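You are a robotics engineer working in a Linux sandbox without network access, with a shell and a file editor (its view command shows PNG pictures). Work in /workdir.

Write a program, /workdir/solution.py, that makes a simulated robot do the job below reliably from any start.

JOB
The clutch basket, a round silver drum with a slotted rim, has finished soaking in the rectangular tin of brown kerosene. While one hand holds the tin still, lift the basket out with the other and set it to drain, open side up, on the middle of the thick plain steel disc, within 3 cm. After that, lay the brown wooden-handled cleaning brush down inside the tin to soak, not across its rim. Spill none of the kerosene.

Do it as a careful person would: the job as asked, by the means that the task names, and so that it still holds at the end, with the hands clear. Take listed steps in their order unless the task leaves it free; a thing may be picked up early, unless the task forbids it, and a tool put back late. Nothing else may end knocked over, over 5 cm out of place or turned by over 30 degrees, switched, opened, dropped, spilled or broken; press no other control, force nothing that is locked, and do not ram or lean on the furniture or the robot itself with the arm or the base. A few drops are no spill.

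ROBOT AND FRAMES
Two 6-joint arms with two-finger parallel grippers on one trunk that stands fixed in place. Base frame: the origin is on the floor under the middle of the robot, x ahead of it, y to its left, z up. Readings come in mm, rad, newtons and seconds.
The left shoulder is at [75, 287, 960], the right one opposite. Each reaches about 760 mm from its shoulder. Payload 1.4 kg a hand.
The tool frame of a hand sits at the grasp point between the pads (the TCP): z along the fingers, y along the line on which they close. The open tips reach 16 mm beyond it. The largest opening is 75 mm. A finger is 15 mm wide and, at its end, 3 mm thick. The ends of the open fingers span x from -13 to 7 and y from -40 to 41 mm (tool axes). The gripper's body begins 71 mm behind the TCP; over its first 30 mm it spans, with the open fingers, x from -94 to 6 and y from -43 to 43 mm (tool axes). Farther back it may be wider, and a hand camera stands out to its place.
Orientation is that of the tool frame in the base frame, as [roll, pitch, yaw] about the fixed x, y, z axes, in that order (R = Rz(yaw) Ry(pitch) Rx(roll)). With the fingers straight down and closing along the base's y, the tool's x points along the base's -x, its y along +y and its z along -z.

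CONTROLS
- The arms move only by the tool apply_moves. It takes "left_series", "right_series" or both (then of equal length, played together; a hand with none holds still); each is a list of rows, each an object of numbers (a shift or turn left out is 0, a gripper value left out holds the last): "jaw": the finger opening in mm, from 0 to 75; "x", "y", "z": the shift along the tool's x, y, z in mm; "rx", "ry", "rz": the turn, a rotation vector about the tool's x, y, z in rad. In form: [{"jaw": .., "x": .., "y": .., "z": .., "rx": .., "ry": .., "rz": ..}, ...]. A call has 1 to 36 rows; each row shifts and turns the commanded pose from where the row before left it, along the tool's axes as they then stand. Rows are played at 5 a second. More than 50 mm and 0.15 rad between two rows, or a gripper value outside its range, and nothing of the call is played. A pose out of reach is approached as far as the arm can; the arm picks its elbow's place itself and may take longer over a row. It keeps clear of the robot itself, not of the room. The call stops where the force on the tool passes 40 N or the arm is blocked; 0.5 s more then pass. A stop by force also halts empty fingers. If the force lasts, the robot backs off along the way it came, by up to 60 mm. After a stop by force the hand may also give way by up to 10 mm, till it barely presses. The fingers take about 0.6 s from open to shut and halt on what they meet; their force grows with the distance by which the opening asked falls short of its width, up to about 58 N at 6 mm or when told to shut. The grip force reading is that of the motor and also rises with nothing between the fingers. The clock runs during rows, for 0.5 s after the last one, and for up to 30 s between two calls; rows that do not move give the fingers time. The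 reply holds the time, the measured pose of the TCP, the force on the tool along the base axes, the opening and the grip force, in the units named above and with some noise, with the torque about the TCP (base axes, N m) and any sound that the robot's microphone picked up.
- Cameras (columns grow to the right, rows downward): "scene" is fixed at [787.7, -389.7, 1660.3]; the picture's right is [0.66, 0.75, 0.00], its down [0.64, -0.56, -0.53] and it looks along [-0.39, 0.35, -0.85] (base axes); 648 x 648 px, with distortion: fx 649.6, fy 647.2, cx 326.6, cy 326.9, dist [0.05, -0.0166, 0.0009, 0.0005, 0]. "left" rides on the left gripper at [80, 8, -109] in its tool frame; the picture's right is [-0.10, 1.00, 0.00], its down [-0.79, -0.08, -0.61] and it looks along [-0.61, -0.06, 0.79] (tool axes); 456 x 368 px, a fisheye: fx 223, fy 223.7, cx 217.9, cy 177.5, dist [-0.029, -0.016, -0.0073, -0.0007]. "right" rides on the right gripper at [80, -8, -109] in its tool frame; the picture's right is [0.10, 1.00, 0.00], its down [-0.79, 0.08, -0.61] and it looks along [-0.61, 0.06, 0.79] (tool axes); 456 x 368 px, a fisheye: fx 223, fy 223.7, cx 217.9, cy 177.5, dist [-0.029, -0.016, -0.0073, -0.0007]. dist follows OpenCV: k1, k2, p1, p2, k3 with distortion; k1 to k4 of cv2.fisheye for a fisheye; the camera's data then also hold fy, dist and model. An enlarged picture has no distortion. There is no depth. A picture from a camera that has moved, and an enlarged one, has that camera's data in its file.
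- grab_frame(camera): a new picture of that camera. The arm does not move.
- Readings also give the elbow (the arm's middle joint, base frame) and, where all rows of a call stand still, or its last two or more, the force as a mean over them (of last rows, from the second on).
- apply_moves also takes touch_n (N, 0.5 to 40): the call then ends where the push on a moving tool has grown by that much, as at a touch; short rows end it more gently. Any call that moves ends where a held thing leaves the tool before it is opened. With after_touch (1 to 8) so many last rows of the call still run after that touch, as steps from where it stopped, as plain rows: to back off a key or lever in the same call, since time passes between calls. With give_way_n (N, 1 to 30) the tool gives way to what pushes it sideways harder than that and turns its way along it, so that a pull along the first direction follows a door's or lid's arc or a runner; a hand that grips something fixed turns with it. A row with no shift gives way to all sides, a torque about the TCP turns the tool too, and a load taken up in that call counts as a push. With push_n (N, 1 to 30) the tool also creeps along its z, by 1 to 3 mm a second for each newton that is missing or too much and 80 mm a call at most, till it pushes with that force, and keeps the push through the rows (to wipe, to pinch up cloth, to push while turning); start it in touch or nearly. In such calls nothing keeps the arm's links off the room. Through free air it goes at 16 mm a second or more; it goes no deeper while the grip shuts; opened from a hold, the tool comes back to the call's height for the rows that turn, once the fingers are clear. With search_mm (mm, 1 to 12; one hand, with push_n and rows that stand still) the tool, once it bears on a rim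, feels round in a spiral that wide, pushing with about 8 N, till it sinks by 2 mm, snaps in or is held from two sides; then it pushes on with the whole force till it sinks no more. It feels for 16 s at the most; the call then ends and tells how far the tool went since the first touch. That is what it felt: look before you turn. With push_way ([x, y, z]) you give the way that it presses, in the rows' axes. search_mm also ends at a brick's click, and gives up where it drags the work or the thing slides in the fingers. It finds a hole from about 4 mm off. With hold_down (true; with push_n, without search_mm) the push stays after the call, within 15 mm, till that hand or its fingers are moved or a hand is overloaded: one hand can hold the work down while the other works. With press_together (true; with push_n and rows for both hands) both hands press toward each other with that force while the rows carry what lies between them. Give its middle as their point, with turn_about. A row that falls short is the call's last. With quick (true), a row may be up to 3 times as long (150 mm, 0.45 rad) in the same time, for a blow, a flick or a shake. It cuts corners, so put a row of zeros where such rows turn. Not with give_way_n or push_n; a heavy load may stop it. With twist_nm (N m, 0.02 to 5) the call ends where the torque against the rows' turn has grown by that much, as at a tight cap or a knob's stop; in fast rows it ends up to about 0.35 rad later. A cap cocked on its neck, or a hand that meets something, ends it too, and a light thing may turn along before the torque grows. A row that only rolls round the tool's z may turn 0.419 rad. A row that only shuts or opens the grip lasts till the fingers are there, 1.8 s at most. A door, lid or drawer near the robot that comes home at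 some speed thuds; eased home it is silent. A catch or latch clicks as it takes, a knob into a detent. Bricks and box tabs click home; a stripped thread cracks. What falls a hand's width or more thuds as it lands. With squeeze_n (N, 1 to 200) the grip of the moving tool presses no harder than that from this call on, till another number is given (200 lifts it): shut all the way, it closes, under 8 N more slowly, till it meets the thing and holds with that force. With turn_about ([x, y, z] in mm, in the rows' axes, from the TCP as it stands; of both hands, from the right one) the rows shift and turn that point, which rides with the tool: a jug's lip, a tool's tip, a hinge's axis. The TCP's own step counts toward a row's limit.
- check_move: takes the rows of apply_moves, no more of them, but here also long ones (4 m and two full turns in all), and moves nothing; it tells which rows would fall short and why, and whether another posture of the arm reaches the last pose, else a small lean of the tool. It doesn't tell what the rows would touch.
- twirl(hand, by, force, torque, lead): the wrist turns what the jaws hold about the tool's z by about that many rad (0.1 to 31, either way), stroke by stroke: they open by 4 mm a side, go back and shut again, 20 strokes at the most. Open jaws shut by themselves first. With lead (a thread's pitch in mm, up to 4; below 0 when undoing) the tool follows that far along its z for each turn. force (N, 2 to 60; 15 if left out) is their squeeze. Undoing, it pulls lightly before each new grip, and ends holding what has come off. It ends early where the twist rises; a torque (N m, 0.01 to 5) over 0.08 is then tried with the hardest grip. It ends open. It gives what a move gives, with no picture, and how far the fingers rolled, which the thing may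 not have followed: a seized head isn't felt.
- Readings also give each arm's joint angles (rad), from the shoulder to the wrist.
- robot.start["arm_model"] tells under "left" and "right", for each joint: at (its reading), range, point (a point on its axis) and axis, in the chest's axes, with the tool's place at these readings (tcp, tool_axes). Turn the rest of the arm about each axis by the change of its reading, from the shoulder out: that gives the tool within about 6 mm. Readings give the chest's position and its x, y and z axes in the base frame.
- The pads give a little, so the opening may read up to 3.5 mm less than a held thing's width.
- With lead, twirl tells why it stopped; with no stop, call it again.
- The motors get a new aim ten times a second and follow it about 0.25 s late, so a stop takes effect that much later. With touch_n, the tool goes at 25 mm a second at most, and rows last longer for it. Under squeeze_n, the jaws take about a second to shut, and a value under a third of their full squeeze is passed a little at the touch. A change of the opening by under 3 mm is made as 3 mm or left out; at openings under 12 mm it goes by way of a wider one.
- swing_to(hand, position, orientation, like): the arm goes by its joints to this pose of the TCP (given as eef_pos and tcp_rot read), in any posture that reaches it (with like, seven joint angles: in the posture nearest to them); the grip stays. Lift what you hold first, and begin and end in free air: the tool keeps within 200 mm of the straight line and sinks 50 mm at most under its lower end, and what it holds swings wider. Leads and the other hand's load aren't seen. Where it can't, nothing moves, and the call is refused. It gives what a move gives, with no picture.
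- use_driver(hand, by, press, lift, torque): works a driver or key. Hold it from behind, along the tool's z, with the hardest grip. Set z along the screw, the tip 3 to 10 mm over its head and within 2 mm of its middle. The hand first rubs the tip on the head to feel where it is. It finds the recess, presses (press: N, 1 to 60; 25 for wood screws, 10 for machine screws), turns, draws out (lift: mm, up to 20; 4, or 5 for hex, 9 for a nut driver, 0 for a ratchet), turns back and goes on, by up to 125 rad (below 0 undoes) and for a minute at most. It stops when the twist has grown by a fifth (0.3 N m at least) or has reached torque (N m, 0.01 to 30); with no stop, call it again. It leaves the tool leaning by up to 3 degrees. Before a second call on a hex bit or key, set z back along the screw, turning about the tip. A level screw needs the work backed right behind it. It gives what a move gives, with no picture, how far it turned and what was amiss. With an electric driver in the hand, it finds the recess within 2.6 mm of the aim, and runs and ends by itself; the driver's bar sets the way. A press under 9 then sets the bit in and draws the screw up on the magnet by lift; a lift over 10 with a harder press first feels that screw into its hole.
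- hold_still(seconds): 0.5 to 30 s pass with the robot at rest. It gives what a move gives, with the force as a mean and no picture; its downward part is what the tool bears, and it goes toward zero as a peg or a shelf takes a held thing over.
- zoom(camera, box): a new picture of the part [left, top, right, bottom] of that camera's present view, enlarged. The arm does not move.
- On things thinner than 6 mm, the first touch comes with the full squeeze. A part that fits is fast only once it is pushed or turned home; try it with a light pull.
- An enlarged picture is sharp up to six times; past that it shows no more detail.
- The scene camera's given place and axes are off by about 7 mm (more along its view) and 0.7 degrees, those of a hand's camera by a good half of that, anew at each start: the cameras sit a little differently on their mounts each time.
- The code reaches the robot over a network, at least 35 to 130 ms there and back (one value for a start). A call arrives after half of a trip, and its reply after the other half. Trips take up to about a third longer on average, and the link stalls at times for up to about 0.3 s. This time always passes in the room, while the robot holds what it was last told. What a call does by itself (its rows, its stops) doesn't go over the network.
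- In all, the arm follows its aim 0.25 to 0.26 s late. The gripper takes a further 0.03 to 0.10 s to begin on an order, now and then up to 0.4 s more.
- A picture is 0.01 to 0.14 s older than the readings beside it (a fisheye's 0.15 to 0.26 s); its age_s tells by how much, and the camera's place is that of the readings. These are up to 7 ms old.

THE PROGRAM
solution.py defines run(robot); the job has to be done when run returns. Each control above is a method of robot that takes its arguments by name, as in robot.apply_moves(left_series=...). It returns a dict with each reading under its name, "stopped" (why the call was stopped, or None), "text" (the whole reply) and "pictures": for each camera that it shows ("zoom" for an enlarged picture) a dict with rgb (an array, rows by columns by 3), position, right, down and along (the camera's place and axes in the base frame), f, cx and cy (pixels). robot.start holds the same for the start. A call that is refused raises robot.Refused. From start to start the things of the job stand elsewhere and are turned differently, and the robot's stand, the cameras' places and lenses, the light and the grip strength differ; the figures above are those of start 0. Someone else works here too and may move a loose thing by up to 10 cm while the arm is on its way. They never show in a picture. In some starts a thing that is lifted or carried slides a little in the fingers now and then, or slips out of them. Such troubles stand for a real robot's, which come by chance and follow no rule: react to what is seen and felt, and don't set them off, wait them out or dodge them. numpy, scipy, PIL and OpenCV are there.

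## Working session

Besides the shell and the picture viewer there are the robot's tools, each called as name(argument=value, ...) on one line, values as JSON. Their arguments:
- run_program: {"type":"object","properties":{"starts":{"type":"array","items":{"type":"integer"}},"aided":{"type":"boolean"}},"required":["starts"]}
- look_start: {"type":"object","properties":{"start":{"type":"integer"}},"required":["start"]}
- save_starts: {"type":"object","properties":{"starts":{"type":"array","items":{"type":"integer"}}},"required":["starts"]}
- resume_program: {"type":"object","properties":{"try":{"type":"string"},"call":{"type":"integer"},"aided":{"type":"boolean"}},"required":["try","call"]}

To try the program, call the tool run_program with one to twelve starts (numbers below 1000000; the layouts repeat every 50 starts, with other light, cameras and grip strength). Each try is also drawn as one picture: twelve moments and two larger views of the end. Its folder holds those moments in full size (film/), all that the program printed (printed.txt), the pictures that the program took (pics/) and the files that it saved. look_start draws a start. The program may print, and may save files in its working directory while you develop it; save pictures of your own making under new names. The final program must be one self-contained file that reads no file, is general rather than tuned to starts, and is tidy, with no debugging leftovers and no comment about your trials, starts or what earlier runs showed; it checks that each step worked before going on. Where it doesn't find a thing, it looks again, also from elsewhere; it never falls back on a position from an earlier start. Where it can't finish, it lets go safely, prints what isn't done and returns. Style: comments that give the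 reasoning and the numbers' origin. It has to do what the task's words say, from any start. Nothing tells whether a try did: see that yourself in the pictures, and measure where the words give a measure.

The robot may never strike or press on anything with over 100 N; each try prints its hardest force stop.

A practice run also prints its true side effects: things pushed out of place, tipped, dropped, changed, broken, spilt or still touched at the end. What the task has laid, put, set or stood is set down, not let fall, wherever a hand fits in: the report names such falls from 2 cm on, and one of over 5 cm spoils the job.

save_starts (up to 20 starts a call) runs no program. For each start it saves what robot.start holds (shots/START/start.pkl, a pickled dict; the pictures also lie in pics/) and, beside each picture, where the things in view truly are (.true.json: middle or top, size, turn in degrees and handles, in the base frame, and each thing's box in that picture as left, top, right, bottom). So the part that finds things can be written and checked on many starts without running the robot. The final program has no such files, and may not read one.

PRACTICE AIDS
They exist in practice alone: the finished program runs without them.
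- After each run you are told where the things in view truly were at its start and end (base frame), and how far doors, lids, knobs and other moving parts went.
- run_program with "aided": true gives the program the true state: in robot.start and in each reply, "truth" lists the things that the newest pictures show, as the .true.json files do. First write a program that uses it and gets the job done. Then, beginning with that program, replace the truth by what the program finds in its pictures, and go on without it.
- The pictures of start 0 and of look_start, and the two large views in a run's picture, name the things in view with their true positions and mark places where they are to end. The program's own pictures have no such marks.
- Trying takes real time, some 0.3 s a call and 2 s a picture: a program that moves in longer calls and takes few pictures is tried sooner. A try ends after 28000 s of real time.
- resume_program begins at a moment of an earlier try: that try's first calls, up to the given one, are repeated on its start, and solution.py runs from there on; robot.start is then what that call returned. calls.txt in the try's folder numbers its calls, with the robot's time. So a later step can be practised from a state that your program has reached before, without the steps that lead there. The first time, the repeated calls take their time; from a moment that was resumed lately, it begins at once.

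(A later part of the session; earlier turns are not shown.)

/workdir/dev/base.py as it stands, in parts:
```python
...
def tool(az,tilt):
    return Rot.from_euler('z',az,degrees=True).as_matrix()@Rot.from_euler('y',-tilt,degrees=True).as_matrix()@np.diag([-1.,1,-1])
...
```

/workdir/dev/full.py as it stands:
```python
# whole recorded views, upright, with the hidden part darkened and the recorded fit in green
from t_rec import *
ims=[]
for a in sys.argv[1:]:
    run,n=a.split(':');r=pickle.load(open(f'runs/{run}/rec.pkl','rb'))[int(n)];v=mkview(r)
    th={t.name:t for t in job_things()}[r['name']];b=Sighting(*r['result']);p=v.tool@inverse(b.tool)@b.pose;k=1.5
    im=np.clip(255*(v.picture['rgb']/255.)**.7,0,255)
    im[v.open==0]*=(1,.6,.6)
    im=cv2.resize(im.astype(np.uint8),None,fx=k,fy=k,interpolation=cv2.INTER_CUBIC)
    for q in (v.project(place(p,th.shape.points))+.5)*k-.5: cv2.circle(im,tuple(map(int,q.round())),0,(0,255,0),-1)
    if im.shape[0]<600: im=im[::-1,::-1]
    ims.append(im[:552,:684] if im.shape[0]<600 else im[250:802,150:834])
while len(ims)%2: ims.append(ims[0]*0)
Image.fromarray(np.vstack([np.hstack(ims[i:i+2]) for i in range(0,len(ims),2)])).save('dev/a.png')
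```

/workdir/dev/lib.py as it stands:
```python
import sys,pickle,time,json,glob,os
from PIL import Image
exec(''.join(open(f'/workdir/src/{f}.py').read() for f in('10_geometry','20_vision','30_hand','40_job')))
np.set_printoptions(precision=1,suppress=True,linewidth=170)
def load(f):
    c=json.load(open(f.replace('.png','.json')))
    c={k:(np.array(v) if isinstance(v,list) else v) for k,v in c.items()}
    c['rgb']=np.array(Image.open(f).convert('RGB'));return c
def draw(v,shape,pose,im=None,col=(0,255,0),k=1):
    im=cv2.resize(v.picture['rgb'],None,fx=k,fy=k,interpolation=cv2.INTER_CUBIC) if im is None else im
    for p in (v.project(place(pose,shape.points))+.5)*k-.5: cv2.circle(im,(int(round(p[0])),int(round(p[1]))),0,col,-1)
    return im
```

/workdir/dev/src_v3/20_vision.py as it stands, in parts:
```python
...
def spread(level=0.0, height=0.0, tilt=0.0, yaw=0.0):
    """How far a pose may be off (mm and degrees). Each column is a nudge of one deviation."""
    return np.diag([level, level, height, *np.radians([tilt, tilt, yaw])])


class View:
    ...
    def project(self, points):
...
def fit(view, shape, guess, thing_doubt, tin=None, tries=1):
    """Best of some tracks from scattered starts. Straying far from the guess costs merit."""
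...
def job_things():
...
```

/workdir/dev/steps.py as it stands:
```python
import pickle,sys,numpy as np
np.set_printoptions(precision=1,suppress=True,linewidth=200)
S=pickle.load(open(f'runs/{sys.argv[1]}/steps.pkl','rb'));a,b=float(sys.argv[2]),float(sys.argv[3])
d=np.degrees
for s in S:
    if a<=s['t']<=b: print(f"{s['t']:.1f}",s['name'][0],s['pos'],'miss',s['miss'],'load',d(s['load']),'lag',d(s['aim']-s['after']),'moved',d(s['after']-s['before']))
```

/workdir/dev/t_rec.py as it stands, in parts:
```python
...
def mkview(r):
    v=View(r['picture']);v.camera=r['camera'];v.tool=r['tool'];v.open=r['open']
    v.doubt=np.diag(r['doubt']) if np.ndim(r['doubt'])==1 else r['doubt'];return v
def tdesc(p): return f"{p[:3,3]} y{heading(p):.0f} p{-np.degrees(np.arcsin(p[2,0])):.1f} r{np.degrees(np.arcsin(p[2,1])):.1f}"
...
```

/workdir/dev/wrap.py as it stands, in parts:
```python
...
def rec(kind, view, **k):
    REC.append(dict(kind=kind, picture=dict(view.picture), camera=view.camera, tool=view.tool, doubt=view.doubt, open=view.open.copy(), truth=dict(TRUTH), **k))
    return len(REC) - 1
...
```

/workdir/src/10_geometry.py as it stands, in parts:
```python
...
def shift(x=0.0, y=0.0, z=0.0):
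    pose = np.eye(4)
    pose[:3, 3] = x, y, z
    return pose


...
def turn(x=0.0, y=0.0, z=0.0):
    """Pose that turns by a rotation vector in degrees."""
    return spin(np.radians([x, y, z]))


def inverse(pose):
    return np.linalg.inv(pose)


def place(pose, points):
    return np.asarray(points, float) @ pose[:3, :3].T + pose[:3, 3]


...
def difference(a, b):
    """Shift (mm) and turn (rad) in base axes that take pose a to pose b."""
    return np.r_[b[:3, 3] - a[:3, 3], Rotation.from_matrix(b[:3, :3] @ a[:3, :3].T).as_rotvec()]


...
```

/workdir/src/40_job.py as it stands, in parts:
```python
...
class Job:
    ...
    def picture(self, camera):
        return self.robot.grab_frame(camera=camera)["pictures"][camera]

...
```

```bash
cd /workdir && python3 dev/steps.py 019_start1 280 291; echo; python3 dev/steps.py 019_start10 27 37; echo;  python3 dev/steps.py 019_start18 145 158
```

```text
282.4 l [644.5 202.8 900. ] miss [ 0.3 -1.4  9.1 -0.  -0.8 -0.1] load [ 0.2 -0.4  0.  -0.3 -0.1 -0.1] lag [ 0.2  1.1 -0.2 -0.   0.1 -0.4] moved [ 0.4  1.5 -4.7  2.7  0.3 -0.2]
283.8 l [658.5 202.8 857.9] miss [-0.8 -0.9  2.   0.1 -0.4 -0.2] load [ 0.2  0.5  0.  -0.3 -0.1 -0.1] lag [-0.1  2.  -1.7  0.2 -0.4 -0.2] moved [-0.2  5.6  0.4 -5.4 -0.1 -0.3]
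287.5 l [660.3 202.8 841.4] miss [ 2.6  0.1 -1.4 -0.1 -0.4 -0.1] load [ 0.   1.4 -1.4 -0.1 -0.2 -0.1] lag [-0.1  1.4 -0.3 -0.2 -0.2 -0.1] moved [-0.2  2.2  0.7 -3.1 -0.2 -0.1]
288.8 l [662.8 203.8 821.7] miss [ -2.2  -0.6 -11.5  -0.    1.   -0.1] load [ 0.   1.4 -0.7 -0.1 -0.2 -0.1] lag [-0.1  0.8 -0.2 -0.3 -0.  -0.1] moved [-0.   2.5  1.4 -2.4 -0.1  0.1]
290.0 l [662.8 203.8 821.7] miss [ -3.7  -0.  -11.6   0.2   1.4  -0. ] load [ 0.   1.4 -0.6 -0.1 -0.2 -0.1] lag [-0.1 -0.3 -0.5 -0.1  0.  -0.2] moved [ 0.  -0.1  0.   0.4  0.2 -0.1]

27.0 r [612.8   8.8 914.2] miss [ 0.7 -0.3  1.4  0.1 -0.3 -0.2] load [0. 0. 0. 0. 0. 0.] lag [-0.1  0.7 -0.4 -0.2  0.1 -0.4] moved [ -9.9  43.7 -33.5 -56.3  12.  -30.3]
29.4 r [621.7   4.9 874.2] miss [ 0.2  0.6  1.5  0.1 -0.4  0.2] load [ 0.   0.1 -0.   0.   0.  -0.1] lag [-0.2  1.2 -1.2  0.5  0.3  0.4] moved [-0.4  4.6 -0.1 -3.9  1.9  1.9]
32.1 r [621.8   5.2 851.6] miss [ 0.8  1.4  1.7  0.2 -0.3  0.1] load [-0.   0.6 -0.9  0.1  0.   0.1] lag [-0.1  1.2 -0.4  0.   0.2  0.4] moved [ 0.1  1.1  3.1 -4.3  0.   0.1]
33.5 r [621.6   5.2 827.8] miss [-0.6  0.8 -3.7 -0.1  0.3  0.1] load [-0.   0.6 -0.7  0.1  0.   0.1] lag [-0.2  0.7  0.  -0.4  0.2  0.3] moved [ 0.   2.1  2.1 -3.3  0.1  0.2]
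34.8 r [621.3   5.2 804. ] miss [ 4.1  3.8  7.7  0.9 -1.2  0.2] load [-0.   0.6 -0.3 -0.   0.   0.1] lag [-0.2  1.5  0.4  0.5  0.3  0.4] moved [-0.   1.2  1.4 -4.2 -0.1  0.1]
35.8 r [621.3   5.2 804. ] miss [ 4.4  4.3  7.4  0.9 -1.5  0.3] load [-0.   0.9  0.1  0.1  0.   0.1] lag [-0.2  1.8  0.5  1.9  0.5  0.3] moved [ 0.  -0.1  0.4 -0.6  0.1 -0.1]

145.1 l [474.7 379.7 900. ] miss [ 0.7 -1.2  3.2  0.1 -0.3 -0.1] load [ 0.7 -1.6 -2.2  1.3  1.5  0.5] lag [ 0.4 -0.7 -2.4  1.5  1.3  0.1] moved [-0.3  0.8 -1.5  0.8 -0.7 -0.4]
146.5 l [516.7 379.7 862.2] miss [-2.5 -1.6  3.   0.1  0.2  0.1] load [ 0.5 -1.3 -2.2  1.3  1.5  0.4] lag [ 0.6  0.3 -3.6  1.8  1.1  0.4] moved [  1.8  11.9 -12.8  -0.3  -0.2   2.6]
147.5 l [516.7 379.7 862.2] miss [ 0.2  0.2 -1.3  0.1  0.2  0.2] load [ 0.5 -0.3 -3.3  1.4  1.4  0.4] lag [ 0.4  0.1 -3.6  1.9  1.1 -0.1] moved [-0.1  1.1 -1.1 -0.  -0.  -0. ]
152.8 l [516.9 382.6 842.3] miss [ 1.6 -1.  -4.8 -0.4 -0.2 -0.1] load [ 0.5 -0.3 -3.3  1.6  1.3  0.2] lag [ 0.5 -0.4 -2.9  1.8  2.   0.6] moved [ 0.1  1.1  3.3 -4.9  0.8  0.2]
154.0 l [516.7 385.3 822.3] miss [ 4.3  0.5 -2.2  0.2 -0.4  0.1] load [ 0.5 -0.3 -3.3  1.6  1.7  0.3] lag [ 0.4 -0.5 -1.8  1.5  2.   0.3] moved [ 0.1  0.9  1.6 -3.7  1.6  0.7]
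155.4 l [516.5 388.  802.3] miss [-1.7 -1.  -9.3 -0.1  0.8 -0. ] load [ 0.5 -0.3 -2.2  1.6  1.7  0.3] lag [ 0.3 -0.9 -1.9  1.7  1.9  0.2] moved [ 0.   1.4  3.3 -3.9  1.3  0.2]
156.6 l [516.5 388.  802.3] miss [-3.  -1.1 -8.6 -0.3  1.1  0.1] load [ 0.5 -0.3 -2.2  1.6  1.7  0.3] lag [ 0.3 -1.9 -2.6  2.1  1.4 -0.2] moved [-0.1 -0.1  0.1  0.3 -0.1  0.1]
```

```bash
cd /workdir && cut -c1-180 runs/019_start15/log.txt | head -40; cut -c1-180 runs/019_start21/log.txt | sed -n 14,40p; cut -c1-180 runs/019_start24/log.txt | sed -n 30,60p
```

```text
  0.0 #0 spot tin scene m0.89 [608.  -17.9 835. ] y0 p-0 r0 hand [ 0.   0.   2.2  0.  -0.  -0. ] T[610.0, -30.0, 797.0] y-90.0 s0
  0.0 #1 spot brush scene m0.73 [521.  277.1 772.5] y-21 p-1 r0 hand [ 0.   0.  -2.1  0.  -0.  -0. ] T[524.0, 265.0, 767.0] y-22.0 s1
  0.0 #2 spot disc scene m0.99 [ 568.4 -314.2  786. ] y-0 p-0 r0 hand [ 0.   0.   2.5  0.  -0.  -0. ] T[569.0, -323.0, 773.0] y49.0 s0
  0.0 #3 spot basket scene m0.73 [608.3 -19.5 806. ] y0 p-0 r0 hand [ 0.   0.  -2.8  0.  -0.  -0. ] T[610.0, -30.0, 785.0] y-90.0 s0
  6.8 left plan [587.4  87.3 825. ] az0 t31
 10.7 #4 spot tin left m0.50 [615.2 -34.2 835. ] y3 p-0 r0 hand [ 1.  -0.5 -0.6 -0.1  1.5  0.3] T[610.0, -30.0, 797.0] y-90.0 s0
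 10.7 left plan [590.3  70.1 825. ] az3 t31
 13.5 #5 spot tin left m0.56 [613.7 -37.3 835. ] y2 p-0 r0 hand [ 0.1  0.2 -1.5  0.3  0.2  0.1] T[610.0, -30.0, 797.0] y-90.0 s0
 18.6 #6 spot tin left m0.45 [614.8 -35.5 835. ] y3 p-0 r0 hand [-0.1 -0.1  0.5 -0.1  0.1 -0.1] T[610.0, -30.0, 797.0] y-90.0 s0
 23.4 left lowered [589.9  68.8 825. ] az3 t31 [ 0.4  0.   0.5  0.1 -0.  -0.1]
 26.2 left grip 4.2
 27.4 right plan [593.2 -76.8 799.1] az-15 t35
 32.3 #7 spot tin right m0.28 [607.7 -36.4 835. ] y4 p-0 r0 hand [ 2.7  0.2  3.1  1.  -1.1 -2.1] T[610.0, -30.0, 797.0] y-90.0 s0
 32.3 #8 spot basket right m0.52 [593.4 -44.8 799.9] y7 p5 r-5 hand [-2.4 -2.   2.1 -0.1  0.9  2.9] T[610.0, -30.0, 785.0] y-90.0 s0
 32.3 right plan [ 584.8 -103.8  799.6] az-8 t32
 35.8 #9 spot tin right m0.26 [614.5 -50.5 835. ] y-80 p-0 r0 hand [ 0.  -0.  -0.7 -0.2  0.1  0.1] T[610.0, -30.0, 797.0] y-90.0 s0
 35.8 #10 spot basket right m0.21 [ 539.4 -291.3  829. ] y-4 p-0 r0 hand [-0.1  0.3 -2.3  0.7  0.1 -0.1] T[610.0, -30.0, 785.0] y-90.0 s0
 38.1 #11 spot basket scene m0.62 [608.5 -19.1 806. ] y0 p-0 r0 hand [ 0.  0. -2.  0. -0. -0.] T[610.0, -30.0, 785.0] y-90.0 s0
 40.2 right plan [593.5 -76.4 799.1] az-15 t35
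 41.7 #12 spot tin right m0.23 [616.4 -29.5 835. ] y-80 p-0 r0 hand [ 0.1 -0.1  0.9  0.  -0.1  0.1] T[610.0, -30.0, 797.0] y-90.0 s0
 41.7 #13 spot basket right m0.24 [578.6 -51.  806. ] y-15 p-0 r0 hand [-0.  -0.   0.2 -0.  -0.1  0. ] T[610.0, -30.0, 785.0] y-90.0 s0
 43.8 #14 spot basket scene m0.67 [608.4 -20.2 806. ] y0 p-0 r0 hand [ 0.  0. -3.  0. -0. -0.] T[610.0, -30.0, 785.0] y-90.0 s0
 45.8 right plan [593.5 -77.5 799.1] az-15 t35
 47.0 #15 spot tin right m0.25 [616.  -30.3 835. ] y-80 p-0 r0 hand [ 0.1 -0.   0.1  0.  -0.1  0.1] T[610.0, -30.0, 797.0] y-90.0 s0
 47.0 #16 spot basket right m0.50 [591.4 -43.5 800.4] y7 p5 r-5 hand [-0.6 -0.4  0.6 -0.   0.2  0.5] T[610.0, -30.0, 785.0] y-90.0 s0
 47.0 right plan [ 583.3 -102.7  799.9] az-7 t35
 49.5 #17 spot tin right m0.26 [616.6 -54.9 835. ] y-80 p-0 r0 hand [-0.1  0.1 -0.   0.  -0.2  0.1] T[610.0, -30.0, 797.0] y-90.0 s0
 49.5 #18 spot basket right m0.57 [590.8 -46.2 799.7] y6 p6 r-6 hand [-0.1  0.   0.7  0.1 -0.   0. ] T[610.0, -30.0, 785.0] y-90.0 s0
 54.2 #19 spot tin right m0.23 [629.3 -95.  835. ] y-78 p-0 r0 hand [ 0.  -0.  -0.6  0.3 -0.2 -0.1] T[610.0, -30.0, 797.0] y-90.0 s0
 54.2 #20 spot basket right m0.27 [ 528.5 -270.7  829. ] y-9 p-0 r0 hand [-0.   0.3 -2.   0.5 -0.2  0. ] T[610.0, -30.0, 785.0] y-90.0 s0
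 57.8 #21 spot basket scene m0.61 [608.5 -20.  806. ] y0 p-0 r0 hand [ 0.   0.  -2.7  0.  -0.  -0. ] T[610.0, -30.0, 785.0] y-90.0 s0
 59.8 right plan [593.5 -77.3 799.1] az-15 t35
 61.2 #22 spot tin right m0.23 [620.1 -53.7 835. ] y-80 p-0 r0 hand [-0.   0.2  0.5  0.  -0.   0.1] T[610.0, -30.0, 797.0] y-90.0 s0
 61.2 #23 spot basket right m0.52 [591.  -43.  801.8] y8 p5 r-5 hand [-0.4 -0.2  0.5  0.   0.1  0.3] T[610.0, -30.0, 785.0] y-90.0 s0
 61.2 right plan [ 583.4 -102.2  801.2] az-7 t34
 65.9 #24 spot tin right m0.24 [615.9 -54.  835. ] y-80 p-0 r0 hand [-0.1  0.1 -1.1 -0.1 -0.3  0.1] T[610.0, -30.0, 797.0] y-90.0 s0
 65.9 #25 spot basket right m0.57 [589.9 -45.4 800.9] y7 p6 r-5 hand [-0.2 -0.1  0.6  0.1 -0.   0.1] T[610.0, -30.0, 785.0] y-90.0 s0
 68.5 #26 spot tin right m0.23 [624.6 -73.9 835. ] y-76 p-0 r0 hand [ 0.  -0.1 -0.3 -0.3  0.   0.1] T[610.0, -30.0, 797.0] y-90.0 s0
 68.5 #27 spot basket right m0.25 [ 532.4 -284.3  829. ] y-8 p-0 r0 hand [ 0.2  0.2 -0.5  0.1 -0.   0.2] T[610.0, -30.0, 785.0] y-90.0 s0
 72.2 #28 spot basket scene m0.61 [608.5 -20.  806. ] y0 p-0 r0 hand [ 0.   0.  -2.6  0.  -0.  -0. ] T[610.0, -30.0, 785.0] y-90.0 s0
 24.3 #8 spot basket right m0.72 [512.2  13.  806. ] y-0 p-0 r0 hand [ 0.2 -0.1 -4.7 -0.   0.2  0.1] T[511.0, 19.0, 785.0] y-90.0 s0
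 24.3 right plan [496.5 -44.1 799.4] az-15 t26
 27.4 #9 spot tin right m0.44 [513.   17.7 835. ] y-0 p-0 r0 hand [ 0.1 -0.2  2.6  0.2 -0.2 -0.1] T[511.0, 19.0, 797.0] y-90.0 s0
 27.4 #10 spot basket right m0.72 [510.9  14.8 806. ] y-0 p-0 r0 hand [ 0.1 -0.1 -4.5 -0.3  0.1 -0. ] T[511.0, 19.0, 785.0] y-90.0 s0
 32.9 #11 spot tin right m0.35 [512.2  18.  835. ] y-0 p-0 r0 hand [ 0.1 -0.   2.1  0.2  0.   0. ] T[511.0, 19.0, 797.0] y-90.0 s0
 32.9 #12 spot basket right m0.63 [511.   14.2 806. ] y-0 p-0 r0 hand [-0.   0.  -1.5  0.   0.1 -0. ] T[511.0, 19.0, 785.0] y-90.0 s0
 36.3 right lowered [495.6 -43.  805.4] az-15 t26 [ 0.9  1.  -1.5 -0.1 -0.   0.1]
 40.6 right touch -9.3 [ 1.  -0.1 -9.3  0.2 -0.3 -0. ]
 43.2 right grip 5.3
 47.4 right MISS [494.5 -46.  801.3] az-15 t26 [-6.  -4.1 -3.2 -1.   1.4  0.1] [ 0.  -1.3 -1.  -0.5  0.2 -0. ]
 55.7 right plan [ 351.1 -280.6  814.3] az-15 t26
 65.4 #13 held basket m0.25 [ 365.8 -221.9  911.4] y0 p0 r-1 slid [-0.7  0.8 -2.4 -0.5  0.1  0.1] open 5.3 T[367.0, -224.0, 892.0] y-91.0 s1
 65.4 #14 spot disc right m0.43 [ 379.6 -238.9  786. ] y-1 p-0 r0 hand [-0.   0.   1.8 -0.1 -0.1  0. ] T[379.0, -242.0, 773.0] y27.0 s0
 67.0 #15 spot disc scene m0.54 [ 373.  -222.5  786. ] y-0 p-0 r0 hand [ 0.   0.   0.7  0.  -0.  -0. ] T[379.0, -242.0, 773.0] y27.0 s0
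 67.0 right plan [ 352.4 -279.2  814.3] az-15 t26
 68.7 #16 held basket m0.26 [ 367.1 -220.9  912.4] y0 p0 r-1 slid [-0.6  0.9 -2.3 -0.6  0.3  0.2] open 5.3 T[368.0, -224.0, 893.0] y-91.0 s1
 68.7 #17 spot disc right m0.38 [ 379.4 -237.3  786. ] y-1 p-0 r0 hand [-0.1 -0.   0.8 -0.1 -0.   0. ] T[379.0, -242.0, 773.0] y27.0 s0
 70.3 #18 spot disc scene m0.53 [ 373.3 -222.2  786. ] y-0 p-0 r0 hand [ 0.   0.   0.2  0.  -0.  -0. ] T[379.0, -242.0, 773.0] y27.0 s0
 70.3 right plan [ 353.5 -279.6  815.9] az-15 t26
 72.2 #19 held basket m0.28 [ 368.4 -220.4  908.5] y1 p4 r1 slid [-1.   0.9 -3.4  0.9  3.9  0.1] open 5.3 T[370.0, -223.0, 892.0] y-91.0 s1
 72.2 #20 spot disc right m0.44 [ 379.5 -238.8  786. ] y-1 p-0 r0 hand [-0.1 -0.1  1.2 -0.1 -0.   0. ] T[379.0, -242.0, 773.0] y27.0 s0
 73.8 #21 spot disc scene m0.52 [ 373.3 -222.2  786. ] y-0 p-0 r0 hand [ 0.   0.   0.2  0.  -0.  -0. ] T[379.0, -242.0, 773.0] y27.0 s0
 73.8 right plan [ 355.3 -280.8  819.3] az-14 t30
 78.5 #22 held basket m0.30 [ 366.7 -221.   905.9] y1 p1 r0 slid [-0.1 -0.1  0.2  0.3  0.1  0.1] open 5.3 T[370.0, -225.0, 891.0] y-91.0 s3
 78.5 #23 spot disc right m0.41 [ 378.7 -236.9  786. ] y-1 p-0 r0 hand [-0.  -0.   1.1 -0.1 -0.   0. ] T[379.0, -242.0, 773.0] y27.0 s0
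 80.1 #24 spot disc scene m0.53 [ 373.4 -222.3  786. ] y-0 p-0 r0 hand [ 0.   0.   0.3  0.  -0.  -0. ] T[379.0, -242.0, 773.0] y27.0 s0
 80.1 right plan [ 355.5 -280.9  819.5] az-14 t30
 71.9 right release [ 561.2 -200.8  832.6] az-18 t26
 74.7 #16 spot basket right m0.59 [ 581.5 -141.8  829. ] y-4 p-0 r0 hand [-0.1  0.1 -2.7  0.1 -0.   0.2] T[571.0, -147.0, 808.0] y-92.0 s0
 74.7 #17 spot disc right m0.21 [637.1 -74.3 786. ] y-2 p-0 r0 hand [-0.   0.2  0.6  0.2 -0.   0.1] T[567.0, -153.0, 773.0] y-134.0 s0
 79.0 right MISS [ 280. -220. 1010.] az-0 t0 [ 1.1 -1.2  5.7  0.3 -1.   0.1] [ 0.1 -0.3 -0.2  0.4 -0.1 -0.4]
 80.2 left release [496.1 163.8 821. ] az3 t10
 83.1 #18 spot tin left m0.61 [521.8  58.6 835. ] y2 p-0 r0 hand [ 0.1  0.1 -0.6  0.1  0.2  0. ] T[510.0, 69.0, 797.0] y-90.0 s0
 84.8 left plan [439.6 440.  777.1] az74 t25
 88.9 #19 spot brush left m0.62 [444.9 434.6 772.5] y-104 p-1 r0 hand [-0.1  0.1 -0.  -0.2  0.1 -0.2] T[431.0, 424.0, 767.0] y-106.0 s1
 88.9 left plan [449.8 454.1 777.1] az76 t25
 91.4 #20 spot brush left m0.58 [445.  434.6 772.5] y-104 p-1 r0 hand [-0.   0.   0.7 -0.2 -0.   0. ] T[431.0, 424.0, 767.0] y-106.0 s1
 94.6 #21 spot brush left m0.59 [442.9 435.1 772.5] y-104 p-1 r0 hand [ 0.1 -0.  -1.5 -0.1 -0.  -0.1] T[431.0, 424.0, 767.0] y-106.0 s1
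 98.5 left lowered [450.1 464.4 782.9] az76 t25 [-1.4 -0.2 -0.5  0.1 -0.  -0.1]
 99.8 left touch 3.9 [-0.7 -0.4  3.9 -0.  -0.  -0. ]
102.3 left grip 20.3
105.7 #22 held brush m0.59 [447.3 434.5 894.8] y-104 p-1 r0 slid [ 3.2 -1.6  2.1 -0.7  0.3 -0.6] open 20.3 T[437.0, 424.0, 887.0] y-106.0 s2
105.7 left plan [574.2   4.5 861.3] az-52 t37
112.5 #23 held brush m0.60 [555.9  26.4 903. ] y128 p10 r-0 slid [ 0.4  0.7 -0.2  0.2  0.1  0.2] open 20.3 T[559.0, 41.0, 890.0] y126.0 s9
112.5 #24 spot tin left m0.31 [491.   17.5 835. ] y-87 p-0 r0 hand [ 0.1  0.1 -0.2  0.1 -0.1 -0.1] T[510.0, 69.0, 797.0] y-90.0 s0
114.2 #25 spot tin scene m0.46 [510.6  62.9 835. ] y-0 p-0 r0 hand [ 0.  0.  5. -0. -0.  0.] T[510.0, 69.0, 797.0] y-90.0 s0
114.2 left plan [559.6   5.7 861.6] az-55 t37
117.3 #26 held brush m0.61 [541.6  27.  904. ] y124 p10 r0 slid [ 0.4  0.5  0.2  0.1  0.4 -0.2] open 20.3 T[545.0, 41.0, 890.0] y123.0 s9
117.3 #27 spot tin left m0.25 [491.6  15.8 835. ] y-87 p-0 r0 hand [-0.1 -0.  -0.1 -0.   0.1  0.1] T[510.0, 69.0, 797.0] y-90.0 s0
119.0 #28 spot tin scene m0.52 [510.1  62.2 835. ] y0 p-0 r0 hand [ 0.   0.   6.5 -0.  -0.   0. ] T[510.0, 69.0, 797.0] y-90.0 s0
119.0 left plan [559.2   5.  861.6] az-54 t37
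124.1 #29 held brush m0.59 [540.8  26.5 902.9] y125 p10 r-0 slid [-0.1  0.2 -0.2 -0.1 -0.  -0.1] open 20.3 T[545.0, 40.0, 890.0] y123.0 s10
124.1 #30 spot tin left m0.29 [498.6  39.1 835. ] y3 p-0 r0 hand [-0.1  0.   0.1  0.1 -0.1 -0.1] T[510.0, 69.0, 797.0] y-90.0 s0
125.9 #31 spot tin scene m0.51 [510.5  62.7 835. ] y-0 p-0 r0 hand [ 0.   0.   5.4 -0.  -0.   0. ] T[510.0, 69.0, 797.0] y-90.0 s0
125.9 left plan [559.5   5.  861.7] az-55 t37
128.3 #32 held brush m0.59 [541.   27.5 903.2] y125 p10 r0 slid [ 0.2  0.1  0.2 -0.1  0.1 -0. ] open 20.3 T[544.0, 40.0, 890.0] y123.0 s10
128.3 #33 spot tin left m0.32 [499.8  39.2 835. ] y3 p-0 r0 hand [-0.1  0.1  0.4  0.1 -0.1 -0.1] T[510.0, 69.0, 797.0] y-90.0 s0
130.1 #34 spot tin scene m0.52 [510.1  62.3 835. ] y-0 p-0 r0 hand [ 0.   0.   6.2 -0.  -0.   0. ] T[510.0, 69.0, 797.0] y-90.0 s0
```

```bash
cd /workdir && python3 dev/full.py 019_start15:7 019_start15:8 019_start21:14 019_start24:24
```

```text
(no output)
```

View /workdir/dev/a.png

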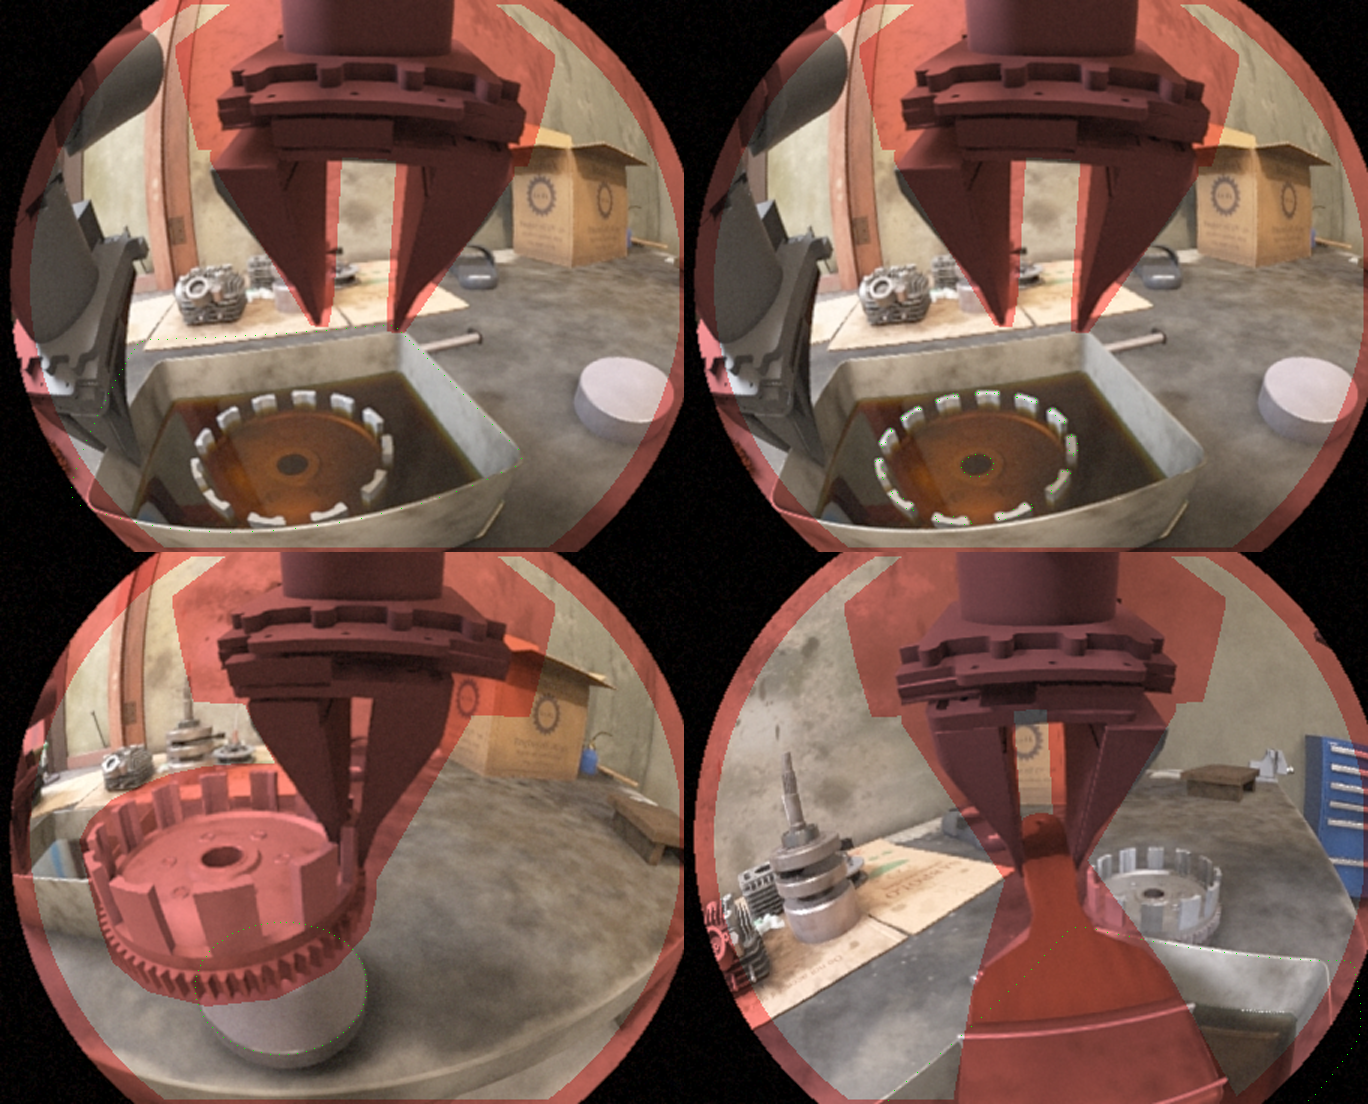

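```bash
cd /workdir && cat > dev/x.py <<'E'
from t_rec import *
R=pickle.load(open('runs/019_start15/rec.pkl','rb'))
for n in (7,8):
  r=R[n];things={t.name:t for t in job_things()};th=things[r['name']];v=mkview(r)
  for tl,tries in ((3,20),(3,60),(4.5,20),(4.5,60),(6,60),(6,200)):
    v.doubt=spread(5,7,tl,tl);t0=time.time()
    b=fit(v,th.shape,r['pose'],spread(level=8,yaw=3),None if n==7 else r['tin'],tries)
    print(n,tl,tries,f'{b.merit:.2f}',tdesc(b.pose),difference(v.tool,b.tool)*[1,1,1,57,57,57],f'{time.time()-t0:.1f}')
E
python3 dev/x.py; for f in runs/01[3-9]*/log.txt; do for h in left right; do grep -m1 "spot tin $h" $f | sed "s|^|$(dirname $f | xargs basename) |" | cut -c1-150; done; done
```

```text
7 3 20 0.28 [607.7 -36.4 835. ] y4 p-0.0 r0.0 [ 2.7  0.2  3.1  1.  -1.1 -2.1] 0.1
7 3 60 0.29 [607.7 -36.5 835. ] y4 p-0.0 r0.0 [ 2.7  0.2  3.1  0.9 -1.2 -2.1] 0.3
7 4.5 20 0.29 [608.1 -36.5 835. ] y3 p-0.0 r0.0 [ 2.6  0.2  3.   1.  -1.1 -2.9] 0.1
7 4.5 60 0.41 [611.7 -33.6 835. ] y3 p-0.0 r0.0 [ 0.6 -1.5  8.3  5.5 -4.1 -0.8] 0.3
7 6 60 0.42 [611.3 -32.4 835. ] y2 p-0.0 r0.0 [ 0.8 -1.9  7.1  5.8 -4.4 -0.8] 0.3
7 6 200 0.42 [611.2 -32.2 835. ] y2 p-0.0 r0.0 [ 0.8 -2.   6.9  5.9 -4.5 -0.7] 1.1
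8 3 20 0.12 [610.  -22.3 806. ] y1 p-0.0 r0.0 [-0.6  1.1 -0.6  0.7  0.9 -0.1] 0.1
8 3 60 0.12 [609.9 -22.4 806. ] y1 p-0.0 r0.0 [-0.6  1.1 -0.6  0.7  0.9 -0.1] 0.4
8 4.5 20 0.12 [609.6 -21.7 806. ] y1 p-0.0 r0.0 [-0.5  0.9 -0.8  1.1  1.2 -0.3] 0.1
8 4.5 60 0.15 [614.2 -20.  806. ] y0 p-0.0 r0.0 [-2.4  0.  -2.3 -2.5  3.4  2.5] 0.4
8 6 60 0.66 [607.9 -28.6 806. ] y1 p-0.0 r0.0 [ 0.1  3.3  2.6  6.5 -3.7 -1.5] 0.4
8 6 200 0.67 [608.2 -28.4 806. ] y1 p-0.0 r0.0 [-0.   3.2  2.4  6.6 -3.9 -1.4] 1.3
013_start1   9.5 #4 spot tin left m0.45 [619.7 -37.8 835. ] y2 p-0 r0 hand [ 0.5  0.6 -2.9 -0.5  2.   0.1] T[610.0, -30.0, 797.0] y-90.0 s0
013_start1  29.8 #7 spot tin right m0.47 [617.8 -32.8 835. ] y0 p-0 r0 hand [-0.5 -2.   0.8 -2.7  0.1  2. ] T[610.0, -30.0, 797.0] y-90.0 s0
013_start13   9.6 #4 spot tin left m0.63 [552.1  69.8 835. ] y-7 p-0 r0 hand [-0.3  1.1  0.8 -1.9  0.2 -0.9] T[560.0, 70.0, 797.0] y-90.0 s0
013_start13  26.6 #7 spot tin right m0.17 [553.1  64.7 835. ] y-7 p-0 r0 hand [-0.8  0.4 -4.7 -0.7  1.5  0.7] T[560.0, 70.0, 797.0] y-90.0 s0
013_start17   9.3 #4 spot tin left m0.59 [568.2  20.  835. ] y2 p-0 r0 hand [-1.   1.4  3.5 -1.3 -1.5 -0.2] T[560.0, 20.0, 797.0] y-90.0 s0
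013_start17  23.2 #6 spot tin right m0.43 [564.7  17.7 835. ] y1 p-0 r0 hand [ 0.9  0.1  3.1  0.9 -1.4  0.1] T[560.0, 20.0, 797.0] y-90.0 s0
013_start2  10.0 #4 spot tin left m0.62 [612.2  18.9 835. ] y1 p-0 r0 hand [-0.  -3.1 -6.9  1.8  1.6 -1.3] T[610.0, 20.0, 797.0] y-90.0 s0
013_start2  29.0 #7 spot tin right m0.25 [612.9  15.8 835. ] y2 p-0 r0 hand [-0.3  1.   2.   2.3 -1.8 -0.9] T[610.0, 20.0, 797.0] y-90.0 s0
015_start1  11.1 #4 spot tin left m0.43 [619.9 -38.8 835. ] y2 p-0 r0 hand [ 0.4  0.  -3.1 -0.4  1.6 -0. ] T[610.0, -30.0, 797.0] y-90.0 s0
015_start1  29.1 #7 spot tin right m0.44 [618.1 -34.8 835. ] y-0 p-0 r0 hand [-1.  -2.6  2.  -2.8  0.3  1.7] T[611.0, -31.0, 797.0] y-90.0 s0
015_start11   8.5 #4 spot tin left m0.69 [505.5  69.9 835. ] y-2 p-0 r0 hand [-1.1  2.3 -2.2  0.6 -0.6  1.5] T[510.0, 70.0, 797.0] y-90.0 s0
015_start11  25.2 #7 spot tin right m0.50 [520.9  68.5 835. ] y-1 p-0 r0 hand [-0.3 -0.3  3.9  0.3  0.7  1.1] T[510.0, 70.0, 797.0] y-90.0 s0
015_start12   9.0 #4 spot tin left m0.58 [624.4 -38.9 835. ] y-1 p-0 r0 hand [ 1.3  0.4 -4.   0.   3.4  0.6] T[610.0, -30.0, 797.0] y-90.0 s0
015_start12  23.9 #7 spot tin right m0.65 [619.5 -32.8 835. ] y-2 p-0 r0 hand [ 2.3 -2.3  0.5  0.7 -0.9 -0.2] T[610.0, -30.0, 797.0] y-90.0 s0
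015_start2   9.1 #4 spot tin left m0.61 [616.3  22.4 835. ] y3 p-0 r0 hand [ 1.3 -0.6 -6.9  1.8  1.8  0.3] T[610.0, 20.0, 797.0] y-90.0 s0
015_start2  30.0 #7 spot tin right m0.24 [550.3  40.5 835. ] y-79 p-0 r0 hand [-0.2  0.4 -0.4  0.4  0.2  0.2] T[610.0, 20.0, 797.0] y-90.0 s0
015_start27   8.8 #4 spot tin left m0.58 [510.4  22.1 835. ] y1 p-0 r0 hand [-0.1 -0.1  1.2 -0.6  1.3  0.2] T[510.0, 20.0, 797.0] y-90.0 s0
015_start27  26.0 #7 spot tin right m0.31 [515.4  11.8 835. ] y-1 p-0 r0 hand [-1.   3.4  3.8  0.6 -2.   1.6] T[510.0, 20.0, 797.0] y-90.0 s0
015_start3   9.6 #4 spot tin left m0.53 [621.2  72.  835. ] y-0 p-0 r0 hand [-1.   2.   7.4 -0.5 -1.2  0.1] T[610.0, 70.0, 797.0] y-90.0 s0
015_start3  28.1 #6 spot tin right m0.33 [616.6  69.5 835. ] y-1 p-0 r0 hand [ 0.9  0.2  7.3  0.7 -1.7 -0.2] T[611.0, 70.0, 797.0] y-90.0 s0
015_start30   9.1 #4 spot tin left m0.58 [627.8  18.6 835. ] y3 p-0 r0 hand [ 1.8 -0.6 -6.   1.8  2.1  0.4] T[610.0, 20.0, 797.0] y-90.0 s0
015_start30  28.5 #7 spot tin right m0.32 [620.4  14.5 835. ] y3 p-0 r0 hand [ 2.1  0.4  7.2 -0.3 -2.7 -0.1] T[610.0, 20.0, 797.0] y-90.0 s0
015_start32   8.7 #4 spot tin left m0.61 [565.7  21.6 835. ] y1 p-0 r0 hand [-1.4  0.7  4.  -0.5 -1.5 -0.1] T[560.0, 20.0, 797.0] y-90.0 s0
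015_start32  24.3 #6 spot tin right m0.37 [558.4  24.  835. ] y-2 p-0 r0 hand [ 2.6 -1.3 -4.  -4.2  0.5  1.6] T[560.0, 20.0, 797.0] y-90.0 s0
019_start1   9.9 #4 spot tin left m0.45 [619.9 -37.8 835. ] y2 p-0 r0 hand [ 0.5  0.6 -2.5 -0.4  2.  -0. ] T[610.0, -30.0, 797.0] y-90.0 s0
019_start1  30.1 #6 spot tin right m0.42 [618.1 -33.8 835. ] y-0 p-0 r0 hand [-0.4 -2.6  0.2 -2.8 -0.1  1.7] T[611.0, -31.0, 797.0] y-90.0 s0
019_start10   9.8 #4 spot tin left m0.60 [610.5  69.2 835. ] y1 p-0 r0 hand [ 0.3 -1.1  1.6  1.6  1.2  1.1] T[610.0, 70.0, 797.0] y-90.0 s0
019_start10  27.0 #6 spot tin right m0.63 [611.7  65.3 835. ] y-2 p-0 r0 hand [-2.1 -0.6  2.4  0.1 -0.7  1.4] T[610.0, 70.0, 797.0] y-90.0 s0
019_start15  10.7 #4 spot tin left m0.50 [615.2 -34.2 835. ] y3 p-0 r0 hand [ 1.  -0.5 -0.6 -0.1  1.5  0.3] T[610.0, -30.0, 797.0] y-90.0 s0
019_start15  32.3 #7 spot tin right m0.28 [607.7 -36.4 835. ] y4 p-0 r0 hand [ 2.7  0.2  3.1  1.  -1.1 -2.1] T[610.0, -30.0, 797.0] y-90.0 s0
019_start18  10.3 #4 spot tin left m0.50 [560.1 -27.9 835. ] y-2 p-0 r0 hand [-1.6  1.3  6.4 -1.2 -2.5 -0.6] T[560.0, -30.0, 797.0] y-90.0 s0
019_start18  30.7 #6 spot tin right m0.42 [561.4 -24.5 835. ] y-2 p-0 r0 hand [-0.3 -1.1 -3.5 -2.6  2.8 -0.6] T[561.0, -30.0, 797.0] y-90.0 s0
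019_start20  12.6 #4 spot tin left m0.49 [574.8 -33.5 835. ] y2 p-0 r0 hand [ 0.7 -0.5 -0.7  0.6  0.8 -0.2] T[560.0, -30.0, 797.0] y-90.0 s0
019_start20  29.4 #7 spot tin right m0.42 [557.6 -29.9 835. ] y1 p-0 r0 hand [-0.4 -2.2  3.3  1.5 -1.  -0.9] T[560.0, -30.0, 797.0] y-90.0 s0
019_start21   9.9 #4 spot tin left m0.64 [509.8  17.2 835. ] y1 p-0 r0 hand [ 0.3  0.2 -2.  -0.6  1.5  0.8] T[510.0, 20.0, 797.0] y-90.0 s0
019_start21  24.3 #7 spot tin right m0.47 [514.8  14.  835. ] y-0 p-0 r0 hand [-2.3 -0.2  1.8 -2.3 -3.5  1.4] T[511.0, 19.0, 797.0] y-90.0 s0
019_start22   9.0 #4 spot tin left m0.54 [515.2 -29.  835. ] y1 p-0 r0 hand [ 0.2 -0.9 -3.4  0.9  0.   0.8] T[510.0, -30.0, 797.0] y-90.0 s0
019_start22  25.4 #7 spot tin right m0.43 [511.3 -23.1 835. ] y-2 p-0 r0 hand [ 0.5  0.4 -2.3  0.7  2.6  1. ] T[510.0, -30.0, 797.0] y-90.0 s0
019_start24   9.2 #4 spot tin left m0.58 [521.2  59.4 835. ] y2 p-0 r0 hand [1.1 0.1 0.7 0.1 1.8 0.3] T[510.0, 70.0, 797.0] y-90.0 s0
019_start24  23.2 #6 spot tin right m0.45 [521.7  90.5 835. ] y-3 p-0 r0 hand [ 1.5  0.6 -3.6 -1.9  2.6 -0.8] T[510.0, 70.0, 797.0] y-90.0 s0
019_start28  11.3 #4 spot tin left m0.61 [552.1 -30.5 835. ] y-5 p-0 r0 hand [-2.   2.3  7.7 -3.8 -2.7 -1.5] T[560.0, -30.0, 797.0] y-90.0 s0
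019_start28  32.1 #7 spot tin right m0.52 [576.7 -22.6 835. ] y-2 p-0 r0 hand [ 1.5  1.5 -1.3 -2.1  2.8 -0.8] T[561.0, -30.0, 797.0] y-90.0 s0
019_start29  10.0 #4 spot tin left m0.61 [563.3  27.1 835. ] y1 p-0 r0 hand [ 1.5  0.4  1.9  0.6 -2.8  0.3] T[560.0, 20.0, 797.0] y-90.0 s0
019_start29  25.2 #6 spot tin right m0.47 [567.6  22.4 835. ] y2 p-0 r0 hand [-0.6  0.   2.5 -1.  -1.   1.1] T[560.0, 20.0, 797.0] y-90.0 s0
019_start35  10.7 #4 spot tin left m0.55 [615.5  19.4 835. ] y-2 p-0 r0 hand [-0.2  0.5  3.4 -0.5 -0.7 -0.7] T[610.0, 20.0, 797.0] y-90.0 s0
019_start35  26.4 #6 spot tin right m0.24 [618.8  13.8 835. ] y-1 p-0 r0 hand [-1.5  1.2  2.  -0.3 -1.  -0.3] T[611.0, 19.0, 797.0] y-90.0 s0
019_start37  10.1 #4 spot tin left m0.63 [563.1  20.2 835. ] y2 p-0 r0 hand [-1.4 -0.4  6.4  1.7 -0.8  0.3] T[560.0, 20.0, 797.0] y-90.0 s0
019_start37  26.6 #6 spot tin right m0.34 [559.9  19.4 835. ] y-1 p-0 r0 hand [ 1.2  0.5  2.2 -1.7 -1.3  2.6] T[560.0, 20.0, 797.0] y-90.0 s0
```

```bash
cd /workdir && cat > dev/tin_truth.py <<'E'
# best wide fit for every recorded hand view of the tin (as reference), cached
from t_rec import *
out=[]
for f in sorted(glob.glob('runs/01[359]_*/rec.pkl')):
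    R=pickle.load(open(f,'rb'));k=0;last=None
    for n,r in enumerate(R):
        if r['name']!='tin' or r['kind']!='spot' or r['picture']['rgb'].shape[0]>600 or 'tin' not in r['truth']: continue
        if k>=9: break
        k+=1
        th=job_things()[0];v=mkview(r);T=r['truth']['tin']
        g=shift(*T['centre'][:2],835)@turn(z=T['yaw']+90)
        v.doubt=spread(5,7,4.5,2)
        b=fit(v,th.shape,g,spread(level=10,yaw=3),None,120)
        out.append((f,n,r['result'][0],b.merit,v.tool@inverse(b.tool)@b.pose))
        print(f[5:-8],n,f"{r['result'][0]:.2f} {b.merit:.2f}",difference(v.tool,b.tool)*[1,1,1,57,57,57],flush=True)
pickle.dump(out,open('dev/tin_truth.pkl','wb'))
E
time python3 dev/tin_truth.py > dev/tin_truth.txt; wc -l dev/tin_truth.txt; awk '$4<0.34' dev/tin_truth.txt
```

```text
203 dev/tin_truth.txt
013_start1 9 0.25 0.29 [-0.5 -0.  -0.5  1.2 -0.9  0.5]
013_start13 7 0.17 0.21 [-0.4 -1.2  0.2 -4.1  1.2  0.1]
013_start13 11 0.31 0.31 [ 0.8 -1.   1.  -1.8  3.8  0.3]
013_start13 24 0.28 0.28 [-1.7 -0.5 -7.5 -2.2  4.   0.5]
013_start13 27 0.18 0.13 [-0.4 -0.1  0.8 -0.4  2.3  0.1]
013_start2 9 0.30 0.30 [-0.2  0.2 -1.   0.8 -0.9 -0.1]
015_start1 9 0.24 0.24 [-0.4  0.1 -1.   0.4 -0.5  0.2]
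015_start11 11 0.28 0.33 [-1.6 -0.7  2.6  0.9  1.1  0.6]
015_start12 11 0.21 0.25 [-0.2 -0.2 -3.  -0.9  5.2 -0. ]
015_start2 9 0.30 0.29 [-0.4  1.2 -0.9  0.9 -0.8  0.1]
015_start2 11 0.32 0.33 [-0.4  0.5 -0.1  1.3  0.9  0.1]
015_start2 13 0.29 0.31 [-0.4  0.4  2.5  0.5 -1.2 -0.1]
015_start2 15 0.25 0.26 [-0.7  0.2  2.3  0.7 -0.8  0.1]
015_start27 7 0.31 0.31 [-1.6  2.3  3.5  0.5 -2.2  0.9]
015_start27 11 0.28 0.29 [-0.1  1.1 -4.9 -2.   3.6  0.4]
015_start3 6 0.33 0.33 [ 0.7 -0.   3.1  0.6 -1.9 -0. ]
015_start3 10 0.20 0.28 [-1.8 -0.3  1.4 -1.  -2.   0. ]
015_start3 12 0.18 0.22 [-0.6 -0.5 -1.6 -0.4  0.8 -0.5]
015_start3 14 0.27 0.31 [-1.1 -0.4 -1.7  0.1  1.   0.2]
015_start30 9 0.13 0.26 [-0.5  0.4  0.6 -0.5  1.6 -0. ]
015_start30 11 0.20 0.24 [-0.7 -0.6  1.7  0.9 -1.4  0.5]
019_start1 8 0.24 0.27 [-0.8 -0.3  1.1  1.2 -0.1  0.6]
019_start1 14 0.25 0.27 [-0.4 -0.3  0.8  0.9 -0.3  0.4]
019_start15 19 0.23 0.23 [ 1.   0.7 -1.4  6.8  0.5 -1.7]
019_start18 10 0.29 0.30 [ 0.5 -1.   1.9 -0.1 -0.8  0.5]
019_start18 12 0.31 0.31 [-0.2 -0.9  1.8 -0.4 -0.2  0.6]
019_start18 16 0.29 0.28 [ 0.9 -0.4  1.7 -0.1  0.1  0.5]
019_start20 11 0.26 0.29 [ 0.8 -0.6  3.   0.7  0.4 -0.2]
019_start22 9 0.31 0.31 [ 0.1 -1.7  3.4 -0.6  0.4  0.3]
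019_start24 10 0.35 0.29 [-0.7 -0.3  1.1 -2.4 -1.6  0.6]
019_start28 9 0.29 0.30 [-2.5 -0.3 -0.  -1.4 -1.8  0.6]
019_start35 6 0.24 0.24 [-1.8  1.3  2.2 -0.3 -0.8  0.3]
019_start35 8 0.25 0.26 [-1.6 -0.3  1.2  0.5 -0.8  0.7]
019_start37 8 0.23 0.32 [ 0.3  0.3  3.9 -0.7 -0.1  1.5]
real	2m16.415s
user	2m16.166s
sys	0m0.295s
```

```bash
cd /workdir && cat > dev/x.py <<'E'
from t_rec import *
TT={(f[5:-8],n):p for f,n,_,_,p in pickle.load(open('dev/tin_truth.pkl','rb'))}
ims=[]
for run,n in (('013_start13',7),('019_start35',6),('019_start1',8),('015_start3',12)):
    r=pickle.load(open(f'runs/{run}/rec.pkl','rb'))[n];v=mkview(r);th=job_things()[0]
    k=2;im=cv2.resize(v.picture['rgb'],None,fx=k,fy=k,interpolation=cv2.INTER_CUBIC)
    for q in (v.project(place(TT[run,n],th.shape.points))+.5)*k-.5: cv2.circle(im,tuple(map(int,q.round())),1,(0,255,0),-1)
    ims.append(im[::-1,::-1][280:,60:860])
Image.fromarray(np.vstack([np.hstack(ims[:2]),np.hstack(ims[2:])])).save('dev/a.png')
E
python3 dev/x.py
```

```text
(no output)
```

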